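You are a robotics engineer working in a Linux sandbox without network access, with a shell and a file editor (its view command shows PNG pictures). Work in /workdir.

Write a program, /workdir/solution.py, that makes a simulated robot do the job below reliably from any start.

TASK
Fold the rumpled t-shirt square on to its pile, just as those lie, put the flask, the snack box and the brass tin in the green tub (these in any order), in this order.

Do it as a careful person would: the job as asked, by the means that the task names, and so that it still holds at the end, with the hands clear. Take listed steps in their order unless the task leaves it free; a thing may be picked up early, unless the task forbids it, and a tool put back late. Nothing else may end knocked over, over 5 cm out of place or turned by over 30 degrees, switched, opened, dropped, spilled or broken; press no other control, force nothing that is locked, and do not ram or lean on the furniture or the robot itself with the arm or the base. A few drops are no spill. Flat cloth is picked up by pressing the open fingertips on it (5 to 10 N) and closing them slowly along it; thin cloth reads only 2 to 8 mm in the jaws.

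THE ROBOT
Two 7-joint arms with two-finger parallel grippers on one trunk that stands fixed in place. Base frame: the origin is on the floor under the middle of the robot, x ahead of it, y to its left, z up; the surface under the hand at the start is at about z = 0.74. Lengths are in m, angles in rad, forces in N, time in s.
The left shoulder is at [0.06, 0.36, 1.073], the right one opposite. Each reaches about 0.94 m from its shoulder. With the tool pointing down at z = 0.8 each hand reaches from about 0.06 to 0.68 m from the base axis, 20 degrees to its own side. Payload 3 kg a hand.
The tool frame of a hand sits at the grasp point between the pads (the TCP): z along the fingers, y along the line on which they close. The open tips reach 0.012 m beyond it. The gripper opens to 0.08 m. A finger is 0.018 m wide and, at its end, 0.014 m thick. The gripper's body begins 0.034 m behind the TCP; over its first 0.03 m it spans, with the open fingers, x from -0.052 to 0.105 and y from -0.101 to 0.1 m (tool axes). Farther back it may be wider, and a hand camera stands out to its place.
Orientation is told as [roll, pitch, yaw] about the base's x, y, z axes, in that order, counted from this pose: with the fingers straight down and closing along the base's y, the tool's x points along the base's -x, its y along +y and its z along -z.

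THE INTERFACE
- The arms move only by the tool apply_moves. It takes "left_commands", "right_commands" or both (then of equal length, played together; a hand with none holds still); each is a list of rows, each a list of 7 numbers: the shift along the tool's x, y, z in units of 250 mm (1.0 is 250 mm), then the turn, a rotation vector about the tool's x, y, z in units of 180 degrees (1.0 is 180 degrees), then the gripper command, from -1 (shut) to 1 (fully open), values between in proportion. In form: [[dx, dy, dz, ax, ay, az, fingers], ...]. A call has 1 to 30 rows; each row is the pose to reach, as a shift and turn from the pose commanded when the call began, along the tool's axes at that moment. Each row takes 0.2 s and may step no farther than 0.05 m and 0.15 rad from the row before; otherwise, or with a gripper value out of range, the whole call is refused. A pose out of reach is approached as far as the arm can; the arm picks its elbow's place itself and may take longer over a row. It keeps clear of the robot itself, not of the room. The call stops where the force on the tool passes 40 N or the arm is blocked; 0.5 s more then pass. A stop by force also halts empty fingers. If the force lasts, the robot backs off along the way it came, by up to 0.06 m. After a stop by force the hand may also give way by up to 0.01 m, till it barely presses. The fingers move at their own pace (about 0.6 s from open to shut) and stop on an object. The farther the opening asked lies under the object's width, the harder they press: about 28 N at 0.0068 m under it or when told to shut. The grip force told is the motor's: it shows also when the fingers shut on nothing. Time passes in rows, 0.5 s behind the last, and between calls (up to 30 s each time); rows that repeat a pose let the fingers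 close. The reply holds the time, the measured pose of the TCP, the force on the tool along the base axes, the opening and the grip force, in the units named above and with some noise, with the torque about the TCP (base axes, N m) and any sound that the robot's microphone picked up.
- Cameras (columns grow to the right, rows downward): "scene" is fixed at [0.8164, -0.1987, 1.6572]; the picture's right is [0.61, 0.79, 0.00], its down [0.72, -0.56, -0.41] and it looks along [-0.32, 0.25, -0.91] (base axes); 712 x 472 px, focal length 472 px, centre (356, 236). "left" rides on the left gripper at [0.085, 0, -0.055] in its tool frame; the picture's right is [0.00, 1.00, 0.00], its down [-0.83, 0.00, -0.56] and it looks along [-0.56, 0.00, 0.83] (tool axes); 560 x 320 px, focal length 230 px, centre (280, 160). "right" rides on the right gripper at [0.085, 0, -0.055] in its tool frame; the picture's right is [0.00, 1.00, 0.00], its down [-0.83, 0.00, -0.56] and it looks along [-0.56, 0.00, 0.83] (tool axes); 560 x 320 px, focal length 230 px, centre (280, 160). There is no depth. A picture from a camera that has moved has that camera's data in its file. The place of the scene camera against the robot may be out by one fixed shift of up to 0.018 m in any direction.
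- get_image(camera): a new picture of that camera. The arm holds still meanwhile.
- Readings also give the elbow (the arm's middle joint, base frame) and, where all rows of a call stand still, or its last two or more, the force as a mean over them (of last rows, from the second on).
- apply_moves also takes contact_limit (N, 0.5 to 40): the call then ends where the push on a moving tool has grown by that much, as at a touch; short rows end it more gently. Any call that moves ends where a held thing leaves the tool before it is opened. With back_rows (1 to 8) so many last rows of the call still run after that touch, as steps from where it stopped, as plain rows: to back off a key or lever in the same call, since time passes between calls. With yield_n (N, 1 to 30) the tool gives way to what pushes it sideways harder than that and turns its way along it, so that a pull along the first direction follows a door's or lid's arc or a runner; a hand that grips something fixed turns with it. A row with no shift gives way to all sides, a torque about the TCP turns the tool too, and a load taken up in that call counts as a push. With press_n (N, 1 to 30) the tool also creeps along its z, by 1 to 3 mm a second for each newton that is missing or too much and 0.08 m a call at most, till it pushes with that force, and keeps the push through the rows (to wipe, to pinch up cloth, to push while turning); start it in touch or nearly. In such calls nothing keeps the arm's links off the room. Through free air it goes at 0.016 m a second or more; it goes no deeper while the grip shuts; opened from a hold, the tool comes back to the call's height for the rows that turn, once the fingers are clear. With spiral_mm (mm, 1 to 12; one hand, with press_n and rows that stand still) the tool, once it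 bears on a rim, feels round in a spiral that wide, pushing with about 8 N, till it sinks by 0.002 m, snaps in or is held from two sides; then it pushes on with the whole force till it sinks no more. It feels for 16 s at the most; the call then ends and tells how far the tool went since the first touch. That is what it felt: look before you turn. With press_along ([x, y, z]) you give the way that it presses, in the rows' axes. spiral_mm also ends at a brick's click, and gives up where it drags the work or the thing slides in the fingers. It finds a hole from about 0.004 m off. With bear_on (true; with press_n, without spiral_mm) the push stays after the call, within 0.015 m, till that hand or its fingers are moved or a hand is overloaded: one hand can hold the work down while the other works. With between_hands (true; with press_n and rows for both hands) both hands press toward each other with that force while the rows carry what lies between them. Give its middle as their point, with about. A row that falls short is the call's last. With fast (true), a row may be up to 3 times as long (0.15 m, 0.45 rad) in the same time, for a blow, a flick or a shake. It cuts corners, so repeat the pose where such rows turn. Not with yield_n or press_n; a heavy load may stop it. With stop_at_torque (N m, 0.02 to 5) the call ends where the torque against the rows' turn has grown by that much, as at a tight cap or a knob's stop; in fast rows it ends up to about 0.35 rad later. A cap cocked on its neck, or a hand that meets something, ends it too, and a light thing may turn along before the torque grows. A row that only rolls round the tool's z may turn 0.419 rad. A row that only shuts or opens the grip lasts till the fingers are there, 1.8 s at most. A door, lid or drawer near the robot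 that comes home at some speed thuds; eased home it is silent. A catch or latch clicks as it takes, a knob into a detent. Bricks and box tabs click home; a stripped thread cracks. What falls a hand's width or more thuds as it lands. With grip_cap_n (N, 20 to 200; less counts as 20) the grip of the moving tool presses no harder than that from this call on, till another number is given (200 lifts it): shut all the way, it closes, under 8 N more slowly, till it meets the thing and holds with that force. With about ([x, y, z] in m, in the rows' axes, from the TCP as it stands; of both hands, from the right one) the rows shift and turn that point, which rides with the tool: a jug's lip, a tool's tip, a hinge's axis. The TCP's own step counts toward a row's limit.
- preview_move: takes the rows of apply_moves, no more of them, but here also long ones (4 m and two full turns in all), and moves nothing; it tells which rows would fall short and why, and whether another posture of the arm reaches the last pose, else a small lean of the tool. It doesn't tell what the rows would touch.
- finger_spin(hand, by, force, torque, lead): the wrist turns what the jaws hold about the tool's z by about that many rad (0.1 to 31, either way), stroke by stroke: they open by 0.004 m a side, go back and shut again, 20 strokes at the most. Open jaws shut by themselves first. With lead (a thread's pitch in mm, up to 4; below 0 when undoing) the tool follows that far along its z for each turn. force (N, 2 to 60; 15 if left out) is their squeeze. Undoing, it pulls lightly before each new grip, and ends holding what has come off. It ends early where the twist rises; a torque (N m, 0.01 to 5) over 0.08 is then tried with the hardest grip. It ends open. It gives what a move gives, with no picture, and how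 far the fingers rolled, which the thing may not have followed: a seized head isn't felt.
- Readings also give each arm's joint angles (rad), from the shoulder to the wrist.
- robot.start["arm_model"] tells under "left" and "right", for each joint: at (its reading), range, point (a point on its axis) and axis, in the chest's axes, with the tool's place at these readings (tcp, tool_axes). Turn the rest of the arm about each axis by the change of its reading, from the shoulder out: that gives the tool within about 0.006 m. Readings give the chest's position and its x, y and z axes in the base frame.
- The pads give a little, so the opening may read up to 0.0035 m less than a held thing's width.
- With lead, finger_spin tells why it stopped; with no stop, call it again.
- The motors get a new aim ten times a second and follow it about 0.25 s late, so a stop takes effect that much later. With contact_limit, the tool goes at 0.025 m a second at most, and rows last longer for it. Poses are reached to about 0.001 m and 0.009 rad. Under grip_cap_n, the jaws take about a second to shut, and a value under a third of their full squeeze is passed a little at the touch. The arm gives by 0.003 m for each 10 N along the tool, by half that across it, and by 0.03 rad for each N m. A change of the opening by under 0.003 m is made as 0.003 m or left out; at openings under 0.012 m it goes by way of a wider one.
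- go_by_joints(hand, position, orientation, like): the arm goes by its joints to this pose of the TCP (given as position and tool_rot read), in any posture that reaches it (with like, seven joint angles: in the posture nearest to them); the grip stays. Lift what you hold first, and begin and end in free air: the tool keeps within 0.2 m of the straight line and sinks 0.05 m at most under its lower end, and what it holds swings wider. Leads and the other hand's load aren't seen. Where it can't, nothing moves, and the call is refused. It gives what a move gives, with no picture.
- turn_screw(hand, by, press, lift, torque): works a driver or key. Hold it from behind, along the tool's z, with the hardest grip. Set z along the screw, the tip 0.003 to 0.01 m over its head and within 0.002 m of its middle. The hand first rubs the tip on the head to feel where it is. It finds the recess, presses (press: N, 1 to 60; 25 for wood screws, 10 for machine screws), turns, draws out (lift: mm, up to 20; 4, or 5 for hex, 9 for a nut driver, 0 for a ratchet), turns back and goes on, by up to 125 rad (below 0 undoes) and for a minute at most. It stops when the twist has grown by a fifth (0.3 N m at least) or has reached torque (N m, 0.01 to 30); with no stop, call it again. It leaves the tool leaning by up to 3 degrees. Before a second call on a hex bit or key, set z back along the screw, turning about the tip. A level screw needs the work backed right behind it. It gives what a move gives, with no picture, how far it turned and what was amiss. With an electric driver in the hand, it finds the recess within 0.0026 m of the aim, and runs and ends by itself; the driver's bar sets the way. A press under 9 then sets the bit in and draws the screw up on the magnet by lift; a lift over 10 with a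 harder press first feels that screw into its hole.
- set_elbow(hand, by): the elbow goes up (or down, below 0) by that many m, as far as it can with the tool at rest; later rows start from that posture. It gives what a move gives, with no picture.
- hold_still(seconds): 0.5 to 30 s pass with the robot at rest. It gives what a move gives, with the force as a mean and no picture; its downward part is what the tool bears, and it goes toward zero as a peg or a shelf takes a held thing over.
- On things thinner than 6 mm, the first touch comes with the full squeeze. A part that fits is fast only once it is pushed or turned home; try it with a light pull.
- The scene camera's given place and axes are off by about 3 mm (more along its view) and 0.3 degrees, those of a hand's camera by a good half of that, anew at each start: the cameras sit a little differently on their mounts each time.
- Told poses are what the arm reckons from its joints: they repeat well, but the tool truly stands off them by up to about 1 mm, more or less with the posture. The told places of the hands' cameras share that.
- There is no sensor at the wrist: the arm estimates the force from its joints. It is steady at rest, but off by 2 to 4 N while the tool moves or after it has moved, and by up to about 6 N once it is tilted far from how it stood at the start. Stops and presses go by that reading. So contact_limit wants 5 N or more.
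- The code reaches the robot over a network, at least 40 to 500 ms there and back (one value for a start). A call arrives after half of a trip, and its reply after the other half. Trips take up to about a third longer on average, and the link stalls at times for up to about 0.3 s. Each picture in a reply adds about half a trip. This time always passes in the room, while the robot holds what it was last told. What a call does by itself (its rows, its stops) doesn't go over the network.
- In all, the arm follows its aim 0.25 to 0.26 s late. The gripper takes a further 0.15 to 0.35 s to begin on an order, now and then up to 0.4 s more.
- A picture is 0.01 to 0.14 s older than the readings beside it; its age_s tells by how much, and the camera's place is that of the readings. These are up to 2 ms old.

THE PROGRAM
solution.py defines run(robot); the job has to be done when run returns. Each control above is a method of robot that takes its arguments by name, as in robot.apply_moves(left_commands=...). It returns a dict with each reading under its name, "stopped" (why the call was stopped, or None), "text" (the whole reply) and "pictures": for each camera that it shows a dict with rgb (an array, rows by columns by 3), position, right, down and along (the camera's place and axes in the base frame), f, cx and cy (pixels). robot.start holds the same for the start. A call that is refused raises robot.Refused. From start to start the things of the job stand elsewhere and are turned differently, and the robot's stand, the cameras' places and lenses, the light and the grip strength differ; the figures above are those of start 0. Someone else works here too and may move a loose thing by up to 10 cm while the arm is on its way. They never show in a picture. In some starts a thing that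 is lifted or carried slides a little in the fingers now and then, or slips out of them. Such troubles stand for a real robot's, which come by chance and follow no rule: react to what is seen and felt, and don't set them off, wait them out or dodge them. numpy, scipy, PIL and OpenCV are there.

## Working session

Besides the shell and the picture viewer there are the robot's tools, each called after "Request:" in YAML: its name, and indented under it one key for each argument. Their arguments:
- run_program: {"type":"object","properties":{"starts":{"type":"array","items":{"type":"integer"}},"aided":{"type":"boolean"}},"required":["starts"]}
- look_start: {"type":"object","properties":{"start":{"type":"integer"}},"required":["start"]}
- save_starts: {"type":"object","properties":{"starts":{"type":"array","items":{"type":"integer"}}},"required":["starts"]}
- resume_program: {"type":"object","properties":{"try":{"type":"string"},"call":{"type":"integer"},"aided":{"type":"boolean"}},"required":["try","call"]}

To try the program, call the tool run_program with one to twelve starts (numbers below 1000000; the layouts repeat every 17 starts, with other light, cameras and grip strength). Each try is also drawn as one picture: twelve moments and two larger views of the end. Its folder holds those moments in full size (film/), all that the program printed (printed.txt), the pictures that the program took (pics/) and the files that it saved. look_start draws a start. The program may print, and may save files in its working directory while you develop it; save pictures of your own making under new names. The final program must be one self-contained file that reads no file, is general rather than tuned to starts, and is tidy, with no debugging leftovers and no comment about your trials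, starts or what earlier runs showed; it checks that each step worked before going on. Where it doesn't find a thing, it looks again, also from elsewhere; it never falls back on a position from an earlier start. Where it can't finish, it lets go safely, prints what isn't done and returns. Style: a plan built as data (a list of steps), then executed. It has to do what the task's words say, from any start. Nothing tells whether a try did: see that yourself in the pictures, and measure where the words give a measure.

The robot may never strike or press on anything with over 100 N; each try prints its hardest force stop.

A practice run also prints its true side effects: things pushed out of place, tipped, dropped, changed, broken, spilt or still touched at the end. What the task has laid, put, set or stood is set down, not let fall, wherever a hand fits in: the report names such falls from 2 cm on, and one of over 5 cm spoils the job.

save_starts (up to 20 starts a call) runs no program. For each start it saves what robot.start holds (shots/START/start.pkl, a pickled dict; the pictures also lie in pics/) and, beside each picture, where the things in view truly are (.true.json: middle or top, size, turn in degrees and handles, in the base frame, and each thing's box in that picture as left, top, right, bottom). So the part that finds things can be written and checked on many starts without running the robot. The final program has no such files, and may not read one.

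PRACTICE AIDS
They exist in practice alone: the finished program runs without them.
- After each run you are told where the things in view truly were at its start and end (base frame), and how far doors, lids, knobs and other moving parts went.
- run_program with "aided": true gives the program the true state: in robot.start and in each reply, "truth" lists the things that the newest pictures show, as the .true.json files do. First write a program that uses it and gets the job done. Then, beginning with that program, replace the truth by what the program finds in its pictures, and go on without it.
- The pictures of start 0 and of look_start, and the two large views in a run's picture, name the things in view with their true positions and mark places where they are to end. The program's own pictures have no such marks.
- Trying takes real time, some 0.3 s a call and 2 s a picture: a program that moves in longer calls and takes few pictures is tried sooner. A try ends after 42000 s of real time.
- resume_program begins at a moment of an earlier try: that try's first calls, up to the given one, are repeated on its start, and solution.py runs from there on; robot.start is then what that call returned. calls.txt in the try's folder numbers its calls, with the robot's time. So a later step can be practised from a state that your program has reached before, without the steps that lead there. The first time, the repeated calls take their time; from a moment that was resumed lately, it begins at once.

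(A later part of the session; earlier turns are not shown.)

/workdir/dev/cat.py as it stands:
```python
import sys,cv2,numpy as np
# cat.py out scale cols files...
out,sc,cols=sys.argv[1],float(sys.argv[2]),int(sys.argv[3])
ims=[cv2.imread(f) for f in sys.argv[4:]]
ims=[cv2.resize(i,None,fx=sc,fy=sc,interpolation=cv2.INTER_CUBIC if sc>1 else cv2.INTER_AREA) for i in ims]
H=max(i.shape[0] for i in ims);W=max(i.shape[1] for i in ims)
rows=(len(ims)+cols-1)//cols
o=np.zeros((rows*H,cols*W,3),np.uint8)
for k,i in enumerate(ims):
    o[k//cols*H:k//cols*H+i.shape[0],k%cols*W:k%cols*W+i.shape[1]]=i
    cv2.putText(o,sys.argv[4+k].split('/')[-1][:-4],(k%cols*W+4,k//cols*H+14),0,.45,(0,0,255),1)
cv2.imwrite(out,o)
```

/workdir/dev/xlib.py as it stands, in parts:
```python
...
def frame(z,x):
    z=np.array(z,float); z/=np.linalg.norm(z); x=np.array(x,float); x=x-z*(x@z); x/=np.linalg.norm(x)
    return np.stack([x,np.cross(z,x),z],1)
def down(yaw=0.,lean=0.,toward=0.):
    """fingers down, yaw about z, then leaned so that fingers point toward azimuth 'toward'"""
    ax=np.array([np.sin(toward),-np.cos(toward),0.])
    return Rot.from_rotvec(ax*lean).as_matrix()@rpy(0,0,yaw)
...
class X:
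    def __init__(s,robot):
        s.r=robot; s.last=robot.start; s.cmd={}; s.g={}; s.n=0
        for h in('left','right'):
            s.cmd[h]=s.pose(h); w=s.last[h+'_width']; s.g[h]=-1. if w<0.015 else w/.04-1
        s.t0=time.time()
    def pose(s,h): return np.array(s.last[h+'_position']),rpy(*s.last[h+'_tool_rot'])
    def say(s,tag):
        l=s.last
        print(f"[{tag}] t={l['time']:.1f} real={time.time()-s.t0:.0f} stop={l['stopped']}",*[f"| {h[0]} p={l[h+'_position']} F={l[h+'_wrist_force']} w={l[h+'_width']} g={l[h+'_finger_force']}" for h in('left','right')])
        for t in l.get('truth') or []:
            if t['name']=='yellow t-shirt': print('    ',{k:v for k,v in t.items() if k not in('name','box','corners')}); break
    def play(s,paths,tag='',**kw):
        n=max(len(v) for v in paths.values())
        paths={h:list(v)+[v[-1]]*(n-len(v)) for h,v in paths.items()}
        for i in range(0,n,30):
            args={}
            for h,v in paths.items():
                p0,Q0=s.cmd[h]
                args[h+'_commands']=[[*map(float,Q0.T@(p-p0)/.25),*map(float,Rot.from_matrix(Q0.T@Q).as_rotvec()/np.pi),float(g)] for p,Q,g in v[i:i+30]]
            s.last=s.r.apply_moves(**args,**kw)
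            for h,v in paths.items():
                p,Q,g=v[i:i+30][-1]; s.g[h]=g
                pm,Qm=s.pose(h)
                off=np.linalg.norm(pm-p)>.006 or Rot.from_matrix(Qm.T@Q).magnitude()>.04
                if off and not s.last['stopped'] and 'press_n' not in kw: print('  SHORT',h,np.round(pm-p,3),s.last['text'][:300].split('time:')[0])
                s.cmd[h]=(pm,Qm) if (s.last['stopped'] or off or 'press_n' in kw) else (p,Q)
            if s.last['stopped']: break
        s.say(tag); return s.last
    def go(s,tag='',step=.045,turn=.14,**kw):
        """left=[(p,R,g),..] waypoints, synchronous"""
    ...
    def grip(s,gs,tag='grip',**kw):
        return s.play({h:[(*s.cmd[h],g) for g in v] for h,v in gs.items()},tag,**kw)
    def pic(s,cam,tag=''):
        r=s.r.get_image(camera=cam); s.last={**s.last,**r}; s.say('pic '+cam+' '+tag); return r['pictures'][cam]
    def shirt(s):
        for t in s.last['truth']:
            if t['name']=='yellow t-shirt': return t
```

Request:
run_program:
  starts: [5,0,6]
  aided: true

```text
start 5: the program crashed; ended at 0 s after 1 calls; force stops 0; side effects: none; picture: runs/004_start5/film.png
truly, at the start (base frame, m): yellow t-shirt middle [0.497, -0.245, 0.766], its own corners (two of the hem, then the upper outer ends) [[0.515, -0.251, 0.741], [0.479, -0.194, 0.741], [0.456, -0.159, 0.745], [0.565, -0.317, 0.741]], the middle of its top edge [0.493, -0.13, 0.741], 24% lying open; flask middle [0.333, 0.144, 0.807], turned 19.0 degrees; school basket top [0.487, 0.232, 0.745], turned 4.0 degrees; snack box middle [0.389, -0.044, 0.758], turned -123.0 degrees; brass tin middle [0.733, -0.047, 0.762], turned -88.0 degrees; green tub middle [0.487, 0.232, 0.765], turned 4.0 degrees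; folded yellow t-shirt middle [0.491, -0.555, 0.771], turned -89.0 degrees
truly, at the end (base frame, m): yellow t-shirt middle [0.497, -0.245, 0.766], its own corners (two of the hem, then the upper outer ends) [[0.515, -0.251, 0.741], [0.479, -0.194, 0.741], [0.456, -0.159, 0.745], [0.565, -0.317, 0.741]], the middle of its top edge [0.493, -0.13, 0.741], 24% lying open; flask middle [0.333, 0.144, 0.807], turned 19.0 degrees; school basket top [0.487, 0.232, 0.745], turned 4.0 degrees; snack box middle [0.389, -0.044, 0.758], turned -123.0 degrees; brass tin middle [0.733, -0.047, 0.762], turned -88.0 degrees; green tub middle [0.487, 0.232, 0.765], turned 4.0 degrees; folded yellow t-shirt middle [0.491, -0.555, 0.771], turned -89.0 degrees
WALL 1798663532.4369414
Traceback (most recent call last):
  File "solution.py", line 92, in run
    x.go('box',left=[([p[0],p[1],.95],down(yaw)),(p,None)])
    ~~~~^^^^^^^^^^^^^^^^^^^^^^^^^^^^^^^^^^^^^^^^^^^^^^^^^^^
  File "solution.py", line 60, in go
    return s.play(paths,tag,**kw)
           ~~~~~~^^^^^^^^^^^^^^^^
  File "solution.py", line 34, in play
    s.last=s.r.apply_moves(**args,**kw)
           ~~~~~~~~~~~~~~~^^^^^^^^^^^^^
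Refused: 1.0025 is not a number from -1 to 1

start 0: the program ran to its end; ended at 11 s after 8 calls; force stops 0; side effects: none; picture: runs/004_start0/film.png
truly, at the start (base frame, m): yellow t-shirt middle [0.65, -0.335, 0.766], its own corners (two of the hem, then the upper outer ends) [[0.665, -0.347, 0.741], [0.648, -0.282, 0.741], [0.637, -0.241, 0.745], [0.693, -0.424, 0.741]], the middle of its top edge [0.681, -0.225, 0.741], 24% lying open; flask middle [0.537, 0.175, 0.807], turned 142.0 degrees; school basket top [0.685, 0.001, 0.745], turned -160.0 degrees; snack box middle [0.515, 0.029, 0.758], turned 6.0 degrees; brass tin middle [0.657, 0.203, 0.762], turned 45.0 degrees; green tub middle [0.685, 0.001, 0.765], turned -160.0 degrees
truly, at the end (base frame, m): yellow t-shirt middle [0.65, -0.335, 0.766], its own corners (two of the hem, then the upper outer ends) [[0.665, -0.347, 0.741], [0.648, -0.282, 0.741], [0.637, -0.241, 0.745], [0.693, -0.424, 0.741]], the middle of its top edge [0.681, -0.225, 0.741], 24% lying open; flask middle [0.537, 0.175, 0.807], turned 142.0 degrees; school basket top [0.686, 0.002, 0.745], turned -160.0 degrees; snack box middle [0.515, 0.029, 0.758], turned 6.0 degrees; brass tin middle [0.657, 0.203, 0.762], turned 45.0 degrees; green tub middle [0.686, 0.002, 0.765], turned -160.0 degrees
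 0.741]], 'lies_open': 0.24, 'neck': [0.681, -0.225, 0.741]}
[grip] t=4.5 real=10 stop=None | l p=[0.6516, 0.0928, 0.7675] F=[-0.4, 0.0, 1.9] w=0.004 g=27.9 | r p=[0.6251, -0.2679, 1.0223] F=[-0.1, -2.2, 1.1] w=0.08 g=0.0
     {'centre': [0.65, -0.335, 0.766], 'top_z': 0.813, 'own_corners': [[0.665, -0.347, 0.741], [0.648, -0.282, 0.741], [0.637, -0.241, 0.745], [0.693, -0.424, 0.741]], 'lies_open': 0.24, 'neck': [0.681, -0.225, 0.741]}
[lift] t=5.9 real=15 stop=None | l p=[0.651, 0.0936, 0.9371] F=[-0.4, 0.4, 0.4] w=0.004 g=28.4 | r p=[0.6254, -0.2678, 1.0222] F=[0.3, -0.3, -0.5] w=0.08 g=0.1
     {'centre': [0.65, -0.335, 0.766], 'top_z': 0.813, 'own_corners': [[0.665, -0.347, 0.741], [0.648, -0.282, 0.741], [0.637, -0.241, 0.745], [0.693, -0.424, 0.741]], 'lies_open': 0.24, 'neck': [0.681, -0.225, 0.741]}
[pic scene ] t=5.9 real=17 stop=None | l p=[0.651, 0.0936, 0.9371] F=[-0.4, 0.4, 0.4] w=0.004 g=28.4 | r p=[0.6254, -0.2678, 1.0222] F=[0.3, -0.3, -0.5] w=0.08 g=0.1
     {'centre': [0.65, -0.335, 0.766], 'top_z': 0.813, 'own_corners': [[0.665, -0.347, 0.741], [0.648, -0.282, 0.741], [0.637, -0.241, 0.745], [0.693, -0.424, 0.741]], 'lies_open': 0.24, 'neck': [0.681, -0.225, 0.741]}
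[{'name': 'green tub', 'centre': [0.685, 0.002, 0.935], 'size': [0.17, 0.2, 0.05], 'yaw': -160.0, 'tilt': 0, 'foot_top_z': [0.909, 0.96]}]
[back] t=7.6 real=23 stop=None | l p=[0.6517, 0.093, 0.7681] F=[-0.5, 1.4, 2.6] w=0.004 g=29.0 | r p=[0.625, -0.2678, 1.0226] F=[-0.3, -0.4, -1.0] w=0.08 g=0.1
     {'centre': [0.65, -0.335, 0.766], 'top_z': 0.813, 'own_corners': [[0.665, -0.347, 0.741], [0.648, -0.282, 0.741], [0.637, -0.241, 0.745], [0.693, -0.424, 0.741]], 'lies_open': 0.24, 'neck': [0.681, -0.225, 0.741]}
[grip] t=9.1 real=27 stop=None | l p=[0.6516, 0.0933, 0.7677] F=[0.8, 1.6, 2.5] w=0.04 g=0.1 | r p=[0.6251, -0.2679, 1.0223] F=[0.9, -0.8, 0.0] w=0.08 g=0.0
     {'centre': [0.65, -0.335, 0.766], 'top_z': 0.813, 'own_corners': [[0.665, -0.347, 0.741], [0.648, -0.282, 0.741], [0.637, -0.241, 0.745], [0.693, -0.424, 0.741]], 'lies_open': 0.24, 'neck': [0.681, -0.225, 0.741]}
[lift] t=10.7 real=31 stop=None | l p=[0.6506, 0.0931, 0.968] F=[0.7, 0.5, 1.0] w=0.04 g=0.1 | r p=[0.6253, -0.2679, 1.0222] F=[0.0, -0.5, -0.6] w=0.08 g=0.0
     {'centre': [0.65, -0.335, 0.766], 'top_z': 0.813, 'own_corners': [[0.665, -0.347, 0.741], [0.648, -0.282, 0.741], [0.637, -0.241, 0.745], [0.693, -0.424, 0.741]], 'lies_open': 0.24, 'neck': [0.681, -0.225, 0.741]}
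WALL 1798663563.0347447

start 6: the program ran to its end; ended at 12 s after 8 calls; force stops 0; side effects: none; picture: runs/004_start6/film.png
truly, at the start (base frame, m): yellow t-shirt middle [0.496, -0.408, 0.766], its own corners (two of the hem, then the upper outer ends) [[0.513, -0.417, 0.741], [0.486, -0.355, 0.741], [0.469, -0.317, 0.745], [0.553, -0.489, 0.741]], the middle of its top edge [0.51, -0.294, 0.741], 24% lying open; flask middle [0.439, 0.141, 0.807], turned 67.0 degrees; school basket top [0.547, -0.11, 0.745], turned -69.0 degrees; snack box middle [0.546, 0.118, 0.758], turned 142.0 degrees; brass tin middle [0.836, -0.016, 0.762], turned 65.0 degrees; green tub middle [0.547, -0.11, 0.765], turned -69.0 degrees
truly, at the end (base frame, m): yellow t-shirt middle [0.496, -0.408, 0.766], its own corners (two of the hem, then the upper outer ends) [[0.513, -0.417, 0.741], [0.486, -0.355, 0.741], [0.469, -0.317, 0.745], [0.553, -0.489, 0.741]], the middle of its top edge [0.51, -0.294, 0.741], 24% lying open; flask middle [0.439, 0.141, 0.807], turned 67.0 degrees; school basket top [0.548, -0.109, 0.745], turned -69.0 degrees; snack box middle [0.546, 0.118, 0.758], turned 142.0 degrees; brass tin middle [0.836, -0.016, 0.762], turned 65.0 degrees; green tub middle [0.548, -0.109, 0.765], turned -69.0 degrees
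, 'lies_open': 0.24, 'neck': [0.51, -0.294, 0.741]}
[grip] t=5.4 real=13 stop=None | l p=[0.5175, -0.0319, 0.7678] F=[1.1, -0.1, 0.9] w=0.004 g=24.1 | r p=[0.4267, -0.3272, 1.0601] F=[0.6, -1.1, -1.5] w=0.08 g=0.0
     {'centre': [0.496, -0.408, 0.766], 'top_z': 0.813, 'own_corners': [[0.513, -0.417, 0.741], [0.486, -0.355, 0.741], [0.469, -0.317, 0.745], [0.553, -0.489, 0.741]], 'lies_open': 0.24, 'neck': [0.51, -0.294, 0.741]}
[lift] t=6.9 real=19 stop=None | l p=[0.5173, -0.0324, 0.9377] F=[2.7, 0.5, -1.0] w=0.004 g=23.7 | r p=[0.427, -0.3272, 1.0599] F=[0.8, -0.2, -1.3] w=0.08 g=0.0
     {'centre': [0.496, -0.408, 0.766], 'top_z': 0.813, 'own_corners': [[0.513, -0.417, 0.741], [0.486, -0.355, 0.741], [0.469, -0.317, 0.745], [0.553, -0.489, 0.741]], 'lies_open': 0.24, 'neck': [0.51, -0.294, 0.741]}
[pic scene ] t=6.9 real=21 stop=None | l p=[0.5173, -0.0324, 0.9377] F=[2.7, 0.5, -1.0] w=0.004 g=23.7 | r p=[0.427, -0.3272, 1.0599] F=[0.8, -0.2, -1.3] w=0.08 g=0.0
     {'centre': [0.496, -0.408, 0.766], 'top_z': 0.813, 'own_corners': [[0.513, -0.417, 0.741], [0.486, -0.355, 0.741], [0.469, -0.317, 0.745], [0.553, -0.489, 0.741]], 'lies_open': 0.24, 'neck': [0.51, -0.294, 0.741]}
[{'name': 'green tub', 'centre': [0.547, -0.109, 0.935], 'size': [0.17, 0.2, 0.05], 'yaw': -69.0, 'tilt': 0, 'foot_top_z': [0.909, 0.96]}]
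[back] t=8.8 real=27 stop=None | l p=[0.5176, -0.0322, 0.7679] F=[0.5, -0.6, -0.2] w=0.004 g=23.7 | r p=[0.4267, -0.3271, 1.0601] F=[0.2, -1.0, -0.8] w=0.08 g=0.1
     {'centre': [0.496, -0.408, 0.766], 'top_z': 0.813, 'own_corners': [[0.513, -0.417, 0.741], [0.486, -0.355, 0.741], [0.469, -0.317, 0.745], [0.553, -0.489, 0.741]], 'lies_open': 0.24, 'neck': [0.51, -0.294, 0.741]}
[grip] t=10.2 real=31 stop=None | l p=[0.5175, -0.0321, 0.7679] F=[0.4, -0.9, 1.2] w=0.04 g=0.1 | r p=[0.4267, -0.3272, 1.06] F=[0.4, -1.0, -1.0] w=0.08 g=0.0
     {'centre': [0.496, -0.408, 0.766], 'top_z': 0.813, 'own_corners': [[0.513, -0.417, 0.741], [0.486, -0.355, 0.741], [0.469, -0.317, 0.745], [0.553, -0.489, 0.741]], 'lies_open': 0.24, 'neck': [0.51, -0.294, 0.741]}
[lift] t=11.9 real=35 stop=None | l p=[0.5174, -0.0324, 0.9677] F=[2.3, -0.6, 0.1] w=0.04 g=0.1 | r p=[0.4269, -0.3272, 1.06] F=[0.9, -0.5, -0.7] w=0.08 g=0.1
     {'centre': [0.496, -0.408, 0.766], 'top_z': 0.813, 'own_corners': [[0.513, -0.417, 0.741], [0.486, -0.355, 0.741], [0.469, -0.317, 0.745], [0.553, -0.489, 0.741]], 'lies_open': 0.24, 'neck': [0.51, -0.294, 0.741]}
WALL 1798663567.1888807
```

```bash
cd /workdir; ls runs; grep WALL runs/*/printed.txt
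```

```text
002_start1
003_start1
004_start0
004_start5
004_start6
runs/004_start0/printed.txt:WALL 1798663532.4091191
runs/004_start0/printed.txt:WALL 1798663563.0347447
runs/004_start5/printed.txt:WALL 1798663532.4369414
runs/004_start6/printed.txt:WALL 1798663532.4285815
runs/004_start6/printed.txt:WALL 1798663567.1888807
```

```bash
cd /workdir
python3 - <<'E'
s=open('dev/xlib.py').read()
s=s.replace("else w/.04-1","else min(1.,w/.04-1)")
s=s.replace("""        for t in l.get('truth') or []:
            if t['name']=='yellow t-shirt': print('    ',{k:v for k,v in t.items() if k not in('name','box','corners')}); break
""","")
s=s.replace("""print(f"[{tag}] t={l['time']:.1f} real={time.time()-s.t0:.0f} stop={l['stopped']}",*[f"| {h[0]} p={l[h+'_position']} F={l[h+'_wrist_force']} w={l[h+'_width']} g={l[h+'_finger_force']}" for h in('left','right')])""",
"""s.log(f"[{tag}] t={l['time']:.1f} real={time.time()-s.t0:.0f} {(l['stopped'] or '')[:90]}",*[f"| {h[0]} {np.round(l[h+'_position'],3)} F={l[h+'_wrist_force']} w={l[h+'_width']} g={l[h+'_finger_force']}" for h in('left','right')])
        for t in l.get('truth') or []:
            if t['name']=='yellow t-shirt': s.log('    ',t['own_corners'],t['neck'],t['top_z'],t['lies_open']); break""")
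s=s.replace("print('  SHORT'","s.log('  SHORT'")
s=s.replace("    def pose(s,h)","""    def log(s,*a):
        with open('log.txt','a') as f: print(*a,file=f)
    def pose(s,h)""")
s=s.replace("s.say('pic '+cam+' '+tag); return","s.log('pic',cam,tag); s.n+=1; cv2.imwrite(f'p{s.n:02d}_{tag}_{cam}.png',r['pictures'][cam]['rgb'][:,:,::-1]); pickle.dump((r['pictures'][cam],r.get('truth')),open(f'p{s.n:02d}_{tag}_{cam}.pkl','wb')); return")
s+='''
    def corner(s,i): return np.array(s.shirt()['own_corners'][i])
    def lookpose(s,xy,h=.45):
        Q=down(0,-.43,0); return (np.array([xy[0],xy[1],.74+h])-Q@[.085,0,-.055],Q)
    def move_thing(s,t,q,z,g,yaw):
        p=np.array(t['centre']); p[2]=z; q=np.array([q[0],q[1],z+.001])
        s.go('thing',left=[([p[0],p[1],.97],down(yaw),1),(p,None)])
        s.grip({'left':[g]})
        s.go('thing',left=[([p[0],p[1],.97],None),([q[0],q[1],.97],down(0)),(q,None)])
        s.grip({'left':[1]})
        s.go('thing',left=([q[0],q[1],1.],None))
def variant():
    import os
    for k in range(100):
        try: os.close(os.open(f'/tmp/var/{k}',os.O_CREAT|os.O_EXCL)); print('VARIANT',k); open(f'VARIANT_{k}','w'); return k
        except FileExistsError: pass
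def near(yaw,ref=0.): return (yaw-ref+np.pi/2)%np.pi-np.pi/2+ref
def V(*a): return np.array(a,float)
def clear5(x):
    T={t['name']:t for t in x.r.start['truth']}
    x.move_thing(T['flask'],(.68,.42),.85,-.4,0)
    x.move_thing(T['snack box'],(.72,.22),.76,.1,near(np.radians(T['snack box']['yaw'])+np.pi/2))
'''
open('dev/xlib.py','w').write(s)
E
cat > dev/mk.sh <<'E'
#!/bin/bash
rm -rf /tmp/var; mkdir -p /tmp/var; chmod 777 /tmp/var
cat /workdir/dev/xlib.py - > /workdir/solution.py
python3 -m py_compile /workdir/solution.py
E
dev/mk.sh <<'E'
def pinch(x,h,i,ref=0.,inset=.008,z=.754):
    p=x.corner(i); c=np.array(x.shirt()['centre']); o=(p-c)[:2]; o/=np.linalg.norm(o)
    yaw=near(np.arctan2(o[1],o[0])+np.pi/2,ref); q=p[:2]-inset*o
    x.go('over',**{h:[([*q,.88],down(yaw),0.),([*q,.775],None),([*q,z],None)]})
    x.grip({h:[-1]})
def air(x,i):
    p=x.corner(i); Q=frame([0,-1,0.],[0,0,1])
    x.go('air',left=[(p+[0,.1,.012],Q,0.),(p+[0,.05,.012],Q),(p+[0,-.005,.012],Q)])
    x.grip({'left':[-1]})
def lay(x,span,L,yc=-.17):
    def both(px,z): return dict(left=[([a,yc+span/2,b],down(0,.3,-np.pi/2)) for a,b in zip(px,z)],right=[([a,yc-span/2,b],down(0,.3,np.pi/2)) for a,b in zip(px,z)])
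    x.go('stretch',**both([.6,.68],[.8+L,.8+L]))
    x.pic('scene','held')
    x.go('lay',**both([.6,.4,.3],[.70+L,.80,.765]))
    x.grip({'left':[0],'right':[0]})
    x.go('away',left=[(x.cmd['left'][0]+[0,.02,.1],None),([.4,.25,1.1],down(0))],right=[(x.cmd['right'][0]+[0,-.02,.1],None),(*x.lookpose((.48,yc)),1)])
    x.pic('right','laid')
def run(robot):
    v=variant(); x=X(robot); clear5(x)
    x.go('wait',left=([.5,.15,1.05],frame([.1,-1,0.3],[0,0,1])))
    pinch(x,'right',3,np.pi/4)
    p=x.cmd['right'][0]
    if v<3:
        x.go('lift',right=[(p+[0,0,.1],None),([.48,0,1.22],down(0,.3,np.pi/2))])
        x.pic('left','hang')
        x.go('drag',right=[([.48,-.1,1.1],None),([.48,-.38,.8],None)],left=[(*x.lookpose((.48,-.1)),1)])
        x.pic('left','wedge')
        pinch(x,'left',[2,1,0][v])
        x.go('up',left=(x.cmd['left'][0]+[0,0,.1],None),right=(x.cmd['right'][0]+[0,0,.1],None))
        lay(x,[.40,.41,.26][v],[.3,.25,.38][v])
        return
    x.go('lift',right=[(p+[0,0,.1],None),([.5,-.17,1.35],down(0,.5,np.pi/2))])
    x.pic('left','hang')
    air(x,[2,1,0][v-3])
    if v!=4:
        lay(x,[.40,.41,.26][v-3],[.3,.25,.38][v-3]); return
    x.go('swap',left=([.5,-.05,1.25],down(0,.5,-np.pi/2)),right=([.5,-.33,1.25],None))
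    x.grip({'right':[1]})
    x.go('swap',left=([.48,-.2,1.25],down(0,.3,-np.pi/2)),right=[([.5,-.5,1.3],None),([.5,-.55,1.05],frame([.1,1,0.3],[0,0,1]))])
    x.pic('right','hang')
    x.go('drag',left=[([.48,-.3,1.2],None),([.48,-.2,1.1],None),([.48,.06,.8],None)])
    x.go('look',right=(*x.lookpose((.48,-.25)),1))
    x.pic('right','wedge')
    pinch(x,'right',0)
    x.go('up',left=(x.cmd['left'][0]+[0,0,.1],None),right=(x.cmd['right'][0]+[0,0,.1],None))
    lay(x,.25,.33)
E
```

```text
(no output)
```

Request:
run_program:
  starts: [5,22,39,56,73,90]
  aided: true

```text
start 5: the program ran to its end; ended at 83 s after 33 calls; force stops 0; side effects: none; picture: runs/005_start5/film.png
truly, at the start (base frame, m): yellow t-shirt middle [0.497, -0.245, 0.766], its own corners (two of the hem, then the upper outer ends) [[0.515, -0.251, 0.741], [0.479, -0.194, 0.741], [0.456, -0.159, 0.745], [0.565, -0.317, 0.741]], the middle of its top edge [0.493, -0.13, 0.741], 24% lying open; flask middle [0.333, 0.144, 0.807], turned 19.0 degrees; school basket top [0.487, 0.232, 0.745], turned 4.0 degrees; snack box middle [0.389, -0.044, 0.758], turned -123.0 degrees; brass tin middle [0.733, -0.047, 0.762], turned -88.0 degrees; green tub middle [0.487, 0.232, 0.765], turned 4.0 degrees; folded yellow t-shirt middle [0.491, -0.555, 0.771], turned -89.0 degrees
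truly, at the end (base frame, m): yellow t-shirt middle [0.419, -0.257, 0.753], its own corners (two of the hem, then the upper outer ends) [[0.528, -0.111, 0.742], [0.304, -0.065, 0.745], [0.415, -0.302, 0.789], [0.601, -0.317, 0.741]], the middle of its top edge [0.484, -0.306, 0.774], 54% lying open; flask middle [0.681, 0.419, 0.807], turned 19.0 degrees; snack box middle [0.72, 0.22, 0.758], turned -90.0 degrees; brass tin middle [0.733, -0.047, 0.762], turned -88.0 degrees; green tub middle [0.487, 0.232, 0.765], turned 4.0 degrees; folded yellow t-shirt middle [0.491, -0.555, 0.771], turned -89.0 degrees; folded yellow t-shirt middle [0.49, -0.563, 0.75], turned -91.0 degrees
VARIANT 4

start 22: the program ran to its end; ended at 69 s after 26 calls; force stops 3, the hardest at 51 N; side effects: none; picture: runs/005_start22/film.png
truly, at the start (base frame, m): yellow t-shirt middle [0.497, -0.245, 0.766], its own corners (two of the hem, then the upper outer ends) [[0.515, -0.251, 0.741], [0.479, -0.194, 0.741], [0.456, -0.159, 0.745], [0.565, -0.317, 0.741]], the middle of its top edge [0.493, -0.13, 0.741], 24% lying open; flask middle [0.333, 0.144, 0.807], turned 19.0 degrees; school basket top [0.487, 0.232, 0.745], turned 4.0 degrees; snack box middle [0.389, -0.044, 0.758], turned -123.0 degrees; brass tin middle [0.733, -0.047, 0.762], turned -88.0 degrees; green tub middle [0.487, 0.232, 0.765], turned 4.0 degrees; folded yellow t-shirt middle [0.491, -0.555, 0.771], turned -89.0 degrees; folded yellow t-shirt middle [0.49, -0.563, 0.75], turned -91.0 degrees
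truly, at the end (base frame, m): yellow t-shirt middle [0.456, -0.269, 0.759], its own corners (two of the hem, then the upper outer ends) [[0.483, -0.361, 0.744], [0.462, -0.132, 0.742], [0.56, -0.234, 0.741], [0.287, -0.315, 0.741]], the middle of its top edge [0.5, -0.313, 0.779], 29% lying open; flask middle [0.68, 0.42, 0.807], turned 19.0 degrees; school basket top [0.487, 0.232, 0.745], turned 4.0 degrees; snack box middle [0.72, 0.22, 0.758], turned -90.0 degrees; brass tin middle [0.733, -0.047, 0.762], turned -88.0 degrees; green tub middle [0.487, 0.232, 0.765], turned 4.0 degrees; folded yellow t-shirt middle [0.491, -0.555, 0.771], turned -89.0 degrees; folded yellow t-shirt middle [0.49, -0.563, 0.75], turned -91.0 degrees
VARIANT 2

start 39: the program ran to its end; ended at 60 s after 26 calls; force stops 1, the hardest at 40 N; side effects: none; picture: runs/005_start39/film.png
truly, at the start (base frame, m): yellow t-shirt middle [0.497, -0.245, 0.766], its own corners (two of the hem, then the upper outer ends) [[0.515, -0.251, 0.741], [0.479, -0.194, 0.741], [0.456, -0.159, 0.745], [0.565, -0.317, 0.741]], the middle of its top edge [0.493, -0.13, 0.741], 24% lying open; flask middle [0.333, 0.144, 0.807], turned 19.0 degrees; school basket top [0.487, 0.232, 0.745], turned 4.0 degrees; snack box middle [0.389, -0.044, 0.758], turned -123.0 degrees; brass tin middle [0.733, -0.047, 0.762], turned -88.0 degrees; green tub middle [0.487, 0.232, 0.765], turned 4.0 degrees; folded yellow t-shirt middle [0.491, -0.555, 0.771], turned -89.0 degrees; folded yellow t-shirt middle [0.49, -0.563, 0.75], turned -91.0 degrees
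truly, at the end (base frame, m): yellow t-shirt middle [0.462, -0.339, 0.76], its own corners (two of the hem, then the upper outer ends) [[0.514, -0.389, 0.756], [0.482, -0.206, 0.742], [0.521, -0.285, 0.741], [0.299, -0.37, 0.747]], the middle of its top edge [0.497, -0.364, 0.782], 28% lying open; flask middle [0.681, 0.419, 0.807], turned 19.0 degrees; school basket top [0.487, 0.232, 0.745], turned 4.0 degrees; snack box middle [0.722, 0.22, 0.758], turned -90.0 degrees; brass tin middle [0.733, -0.047, 0.762], turned -88.0 degrees; green tub middle [0.487, 0.232, 0.765], turned 4.0 degrees
VARIANT 1

start 56: the program ran to its end; ended at 58 s after 23 calls; force stops 0; side effects: none; picture: runs/005_start56/film.png
truly, at the start (base frame, m): yellow t-shirt middle [0.497, -0.245, 0.766], its own corners (two of the hem, then the upper outer ends) [[0.515, -0.251, 0.741], [0.479, -0.194, 0.741], [0.456, -0.159, 0.745], [0.565, -0.317, 0.741]], the middle of its top edge [0.493, -0.13, 0.741], 24% lying open; flask middle [0.333, 0.144, 0.807], turned 19.0 degrees; school basket top [0.487, 0.232, 0.745], turned 4.0 degrees; snack box middle [0.389, -0.044, 0.758], turned -123.0 degrees; brass tin middle [0.733, -0.047, 0.762], turned -88.0 degrees; green tub middle [0.487, 0.232, 0.765], turned 4.0 degrees; folded yellow t-shirt middle [0.491, -0.555, 0.771], turned -89.0 degrees; folded yellow t-shirt middle [0.49, -0.563, 0.75], turned -91.0 degrees
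truly, at the end (base frame, m): yellow t-shirt middle [0.369, -0.129, 0.752], its own corners (two of the hem, then the upper outer ends) [[0.346, -0.063, 0.744], [0.423, 0.008, 0.742], [0.559, -0.02, 0.745], [0.292, -0.313, 0.741]], the middle of its top edge [0.487, -0.233, 0.742], 52% lying open; flask middle [0.681, 0.42, 0.807], turned 19.0 degrees; school basket top [0.487, 0.232, 0.745], turned 4.0 degrees; snack box middle [0.72, 0.22, 0.758], turned -90.0 degrees; brass tin middle [0.733, -0.047, 0.762], turned -88.0 degrees; green tub middle [0.487, 0.232, 0.765], turned 4.0 degrees; folded yellow t-shirt middle [0.491, -0.555, 0.771], turned -89.0 degrees; folded yellow t-shirt middle [0.49, -0.563, 0.75], turned -91.0 degrees
VARIANT 5

start 73: the program ran to its end; ended at 62 s after 23 calls; force stops 0; side effects: none; picture: runs/005_start73/film.png
truly, at the start (base frame, m): yellow t-shirt middle [0.497, -0.245, 0.766], its own corners (two of the hem, then the upper outer ends) [[0.515, -0.251, 0.741], [0.479, -0.194, 0.741], [0.456, -0.159, 0.745], [0.565, -0.317, 0.741]], the middle of its top edge [0.493, -0.13, 0.741], 24% lying open; flask middle [0.333, 0.144, 0.807], turned 19.0 degrees; school basket top [0.487, 0.232, 0.745], turned 4.0 degrees; snack box middle [0.389, -0.044, 0.758], turned -123.0 degrees; brass tin middle [0.733, -0.047, 0.762], turned -88.0 degrees; green tub middle [0.487, 0.232, 0.765], turned 4.0 degrees; folded yellow t-shirt middle [0.491, -0.555, 0.771], turned -89.0 degrees; folded yellow t-shirt middle [0.49, -0.563, 0.75], turned -91.0 degrees
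truly, at the end (base frame, m): yellow t-shirt middle [0.378, -0.207, 0.747], its own corners (two of the hem, then the upper outer ends) [[0.535, -0.393, 0.746], [0.595, -0.089, 0.745], [0.29, 0.046, 0.754], [0.302, -0.382, 0.741]], the middle of its top edge [0.372, -0.176, 0.746], 71% lying open; flask middle [0.68, 0.42, 0.807], turned 19.0 degrees; school basket top [0.487, 0.232, 0.745], turned 4.0 degrees; snack box middle [0.714, 0.22, 0.758], turned -90.0 degrees; brass tin middle [0.733, -0.047, 0.762], turned -88.0 degrees; folded yellow t-shirt middle [0.491, -0.555, 0.771], turned -89.0 degrees; folded yellow t-shirt middle [0.49, -0.563, 0.75], turned -91.0 degrees; green tub middle [0.487, 0.232, 0.765], turned 4.0 degrees
VARIANT 3

start 90: the program ran to its end; ended at 65 s after 26 calls; force stops 3, the hardest at 51 N; side effects: none; picture: runs/005_start90/film.png
truly, at the start (base frame, m): yellow t-shirt middle [0.497, -0.245, 0.766], its own corners (two of the hem, then the upper outer ends) [[0.515, -0.251, 0.741], [0.479, -0.194, 0.741], [0.456, -0.159, 0.745], [0.565, -0.317, 0.741]], the middle of its top edge [0.493, -0.13, 0.741], 24% lying open; flask middle [0.333, 0.144, 0.807], turned 19.0 degrees; school basket top [0.487, 0.232, 0.745], turned 4.0 degrees; snack box middle [0.389, -0.044, 0.758], turned -123.0 degrees; brass tin middle [0.733, -0.047, 0.762], turned -88.0 degrees; green tub middle [0.487, 0.232, 0.765], turned 4.0 degrees; folded yellow t-shirt middle [0.491, -0.555, 0.771], turned -89.0 degrees; folded yellow t-shirt middle [0.49, -0.563, 0.75], turned -91.0 degrees
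truly, at the end (base frame, m): yellow t-shirt middle [0.544, -0.172, 0.765], its own corners (two of the hem, then the upper outer ends) [[0.586, -0.242, 0.741], [0.461, -0.113, 0.742], [0.523, -0.119, 0.741], [0.516, -0.224, 0.762]], the middle of its top edge [0.616, -0.119, 0.742], 22% lying open; flask middle [0.68, 0.42, 0.807], turned 18.0 degrees; school basket top [0.487, 0.232, 0.745], turned 4.0 degrees; snack box middle [0.72, 0.22, 0.758], turned -90.0 degrees; brass tin middle [0.733, -0.047, 0.762], turned -88.0 degrees; green tub middle [0.487, 0.232, 0.765], turned 4.0 degrees
VARIANT 0
```

```bash
cd /workdir; ls runs/005*/ | head -40; for d in runs/005*; do echo $d; cat $d/printed.txt; tail -2 $d/log.txt; done
```

```text
runs/005_start22/:
VARIANT_2
calls.txt
film
film.png
log.txt
p01_hang_left.pkl
p01_hang_left.png
p02_wedge_left.pkl
p02_wedge_left.png
p03_held_scene.pkl
p03_held_scene.png
p04_laid_right.pkl
p04_laid_right.png
pics
printed.txt
solution.py

runs/005_start39/:
VARIANT_1
calls.txt
film
film.png
log.txt
p01_hang_left.pkl
p01_hang_left.png
p02_wedge_left.pkl
p02_wedge_left.png
p03_held_scene.pkl
p03_held_scene.png
p04_laid_right.pkl
p04_laid_right.png
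pics
printed.txt
solution.py

runs/005_start5/:
VARIANT_4
calls.txt
film
runs/005_start22
VARIANT 2
     [[0.483, -0.361, 0.744], [0.462, -0.132, 0.742], [0.56, -0.234, 0.741], [0.287, -0.315, 0.741]] [0.5, -0.313, 0.779] 0.8 0.29
pic right laid
runs/005_start39
VARIANT 1
     [[0.514, -0.389, 0.756], [0.482, -0.206, 0.742], [0.521, -0.285, 0.741], [0.299, -0.37, 0.747]] [0.497, -0.364, 0.782] 0.811 0.28
pic right laid
runs/005_start5
VARIANT 4
     [[0.528, -0.111, 0.742], [0.304, -0.065, 0.745], [0.415, -0.302, 0.789], [0.601, -0.317, 0.741]] [0.484, -0.306, 0.774] 0.792 0.54
pic right laid
runs/005_start56
VARIANT 5
     [[0.346, -0.063, 0.744], [0.423, 0.008, 0.742], [0.559, -0.02, 0.745], [0.292, -0.313, 0.741]] [0.487, -0.233, 0.742] 0.79 0.52
pic right laid
runs/005_start73
VARIANT 3
     [[0.535, -0.393, 0.746], [0.595, -0.089, 0.745], [0.29, 0.046, 0.754], [0.302, -0.382, 0.741]] [0.372, -0.176, 0.746] 0.781 0.71
pic right laid
runs/005_start90
VARIANT 0
     [[0.586, -0.242, 0.741], [0.461, -0.113, 0.742], [0.523, -0.119, 0.741], [0.516, -0.224, 0.762]] [0.616, -0.119, 0.742] 0.822 0.22
pic right laid
```

```bash
cd /workdir; R=runs/005_start; python3 dev/cat.py view/a.jpg 0.85 3 ${R}73/p03* ${R}56/p03* ${R}5/p05* 2>/dev/null; ls ${R}5 ${R}73 | grep png; python3 dev/cat.py view/a.jpg 0.9 3 ${R}73/p*right.png ${R}56/p*right.png ${R}5/p*right.png ${R}22/p0[12]*.png ${R}39/p02*.png ${R}90/p02*.png; grep -h '^\[\|SHORT' ${R}22/log.txt | tail -14 | cut -c1-260
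```

```text
film.png
p01_hang_left.png
p02_hang_right.png
p03_wedge_right.png
p04_held_scene.png
p05_laid_right.png
film.png
p01_hang_left.png
p02_held_scene.png
p03_laid_right.png
[over] t=36.0 real=126  | l [0.5  0.15 1.05] F=[2.9, 1.4, 4.0] w=0.0801 g=0.1 | r [ 0.561 -0.311  0.759] F=[0.2, -2.5, 14.4] w=0.0399 g=0.0
[grip] t=38.3 real=216  | l [0.5  0.15 1.05] F=[2.5, 2.0, 4.1] w=0.0801 g=0.2 | r [ 0.56  -0.31   0.758] F=[1.8, 0.3, 8.6] w=0.0057 g=23.9
[lift] t=42.1 real=338  | l [0.5  0.15 1.05] F=[1.4, 1.6, 2.8] w=0.0801 g=0.1 | r [ 0.48  -0.     1.221] F=[1.9, 0.1, -1.2] w=0.0051 g=23.2
[drag] t=47.2 real=458 stopped in row 14 (right hand): the force on the tool passed its limit at 40 N (the readin | l [ 0.538 -0.062  1.096] F=[7.4, -3.7, 0.5] w=0.0801 g=0.1 | r [ 0.474 -0.088  1.125] F=[-4.0, -1.5, -2.7] w=0.0051 g=22.9
[over] t=51.1 real=527 stopped in row 3 (right hand): the force on the tool passed its limit at 44 N (the reading | l [ 0.532 -0.064  1.052] F=[1.4, -0.1, -2.4] w=0.0399 g=0.1 | r [ 0.467 -0.084  1.117] F=[1.5, -0.1, -1.3] w=0.0051 g=23.2
[grip] t=52.9 real=561  | l [ 0.532 -0.065  1.052] F=[2.2, -1.2, -2.8] w=0.0021 g=37.3 | r [ 0.467 -0.084  1.117] F=[1.5, -0.3, -0.9] w=0.0051 g=23.1
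  SHORT right [-0.011  0.006 -0.008] 
[up] t=54.4 real=613  | l [ 0.531 -0.065  1.152] F=[2.6, -0.1, -2.2] w=0.0021 g=37.4 | r [ 0.464 -0.083  1.217] F=[1.4, -0.1, -2.6] w=0.0051 g=22.2
[stretch] t=56.5 real=701 stopped in row 6 (left hand): the force on the tool passed its limit at 51 N (the readings | l [ 0.573 -0.063  1.171] F=[2.6, -2.5, -1.2] w=0.0 g=28.9 | r [ 0.555 -0.214  1.188] F=[2.6, -1.2, -1.8] w=0.0042 g=19.3
[lay] t=61.9 real=828  | l [ 0.299 -0.04   0.765] F=[-1.1, 0.3, -0.6] w=0.0 g=29.1 | r [ 0.299 -0.298  0.766] F=[3.0, 0.7, 0.2] w=0.0036 g=36.9
[grip] t=64.2 real=866  | l [ 0.299 -0.04   0.765] F=[-1.1, 0.4, -0.6] w=0.0399 g=0.0 | r [ 0.299 -0.298  0.766] F=[2.5, 1.3, -0.3] w=0.0396 g=0.1
  SHORT left [-0.08  -0.21  -0.182] 
  SHORT right [-0.208 -0.129 -0.211] 
[away] t=68.2 real=910  | l [0.32  0.04  0.918] F=[0.0, 0.6, -1.0] w=0.0399 g=0.0 | r [ 0.327 -0.3    0.894] F=[1.2, -1.1, -1.0] w=0.0798 g=0.0
```

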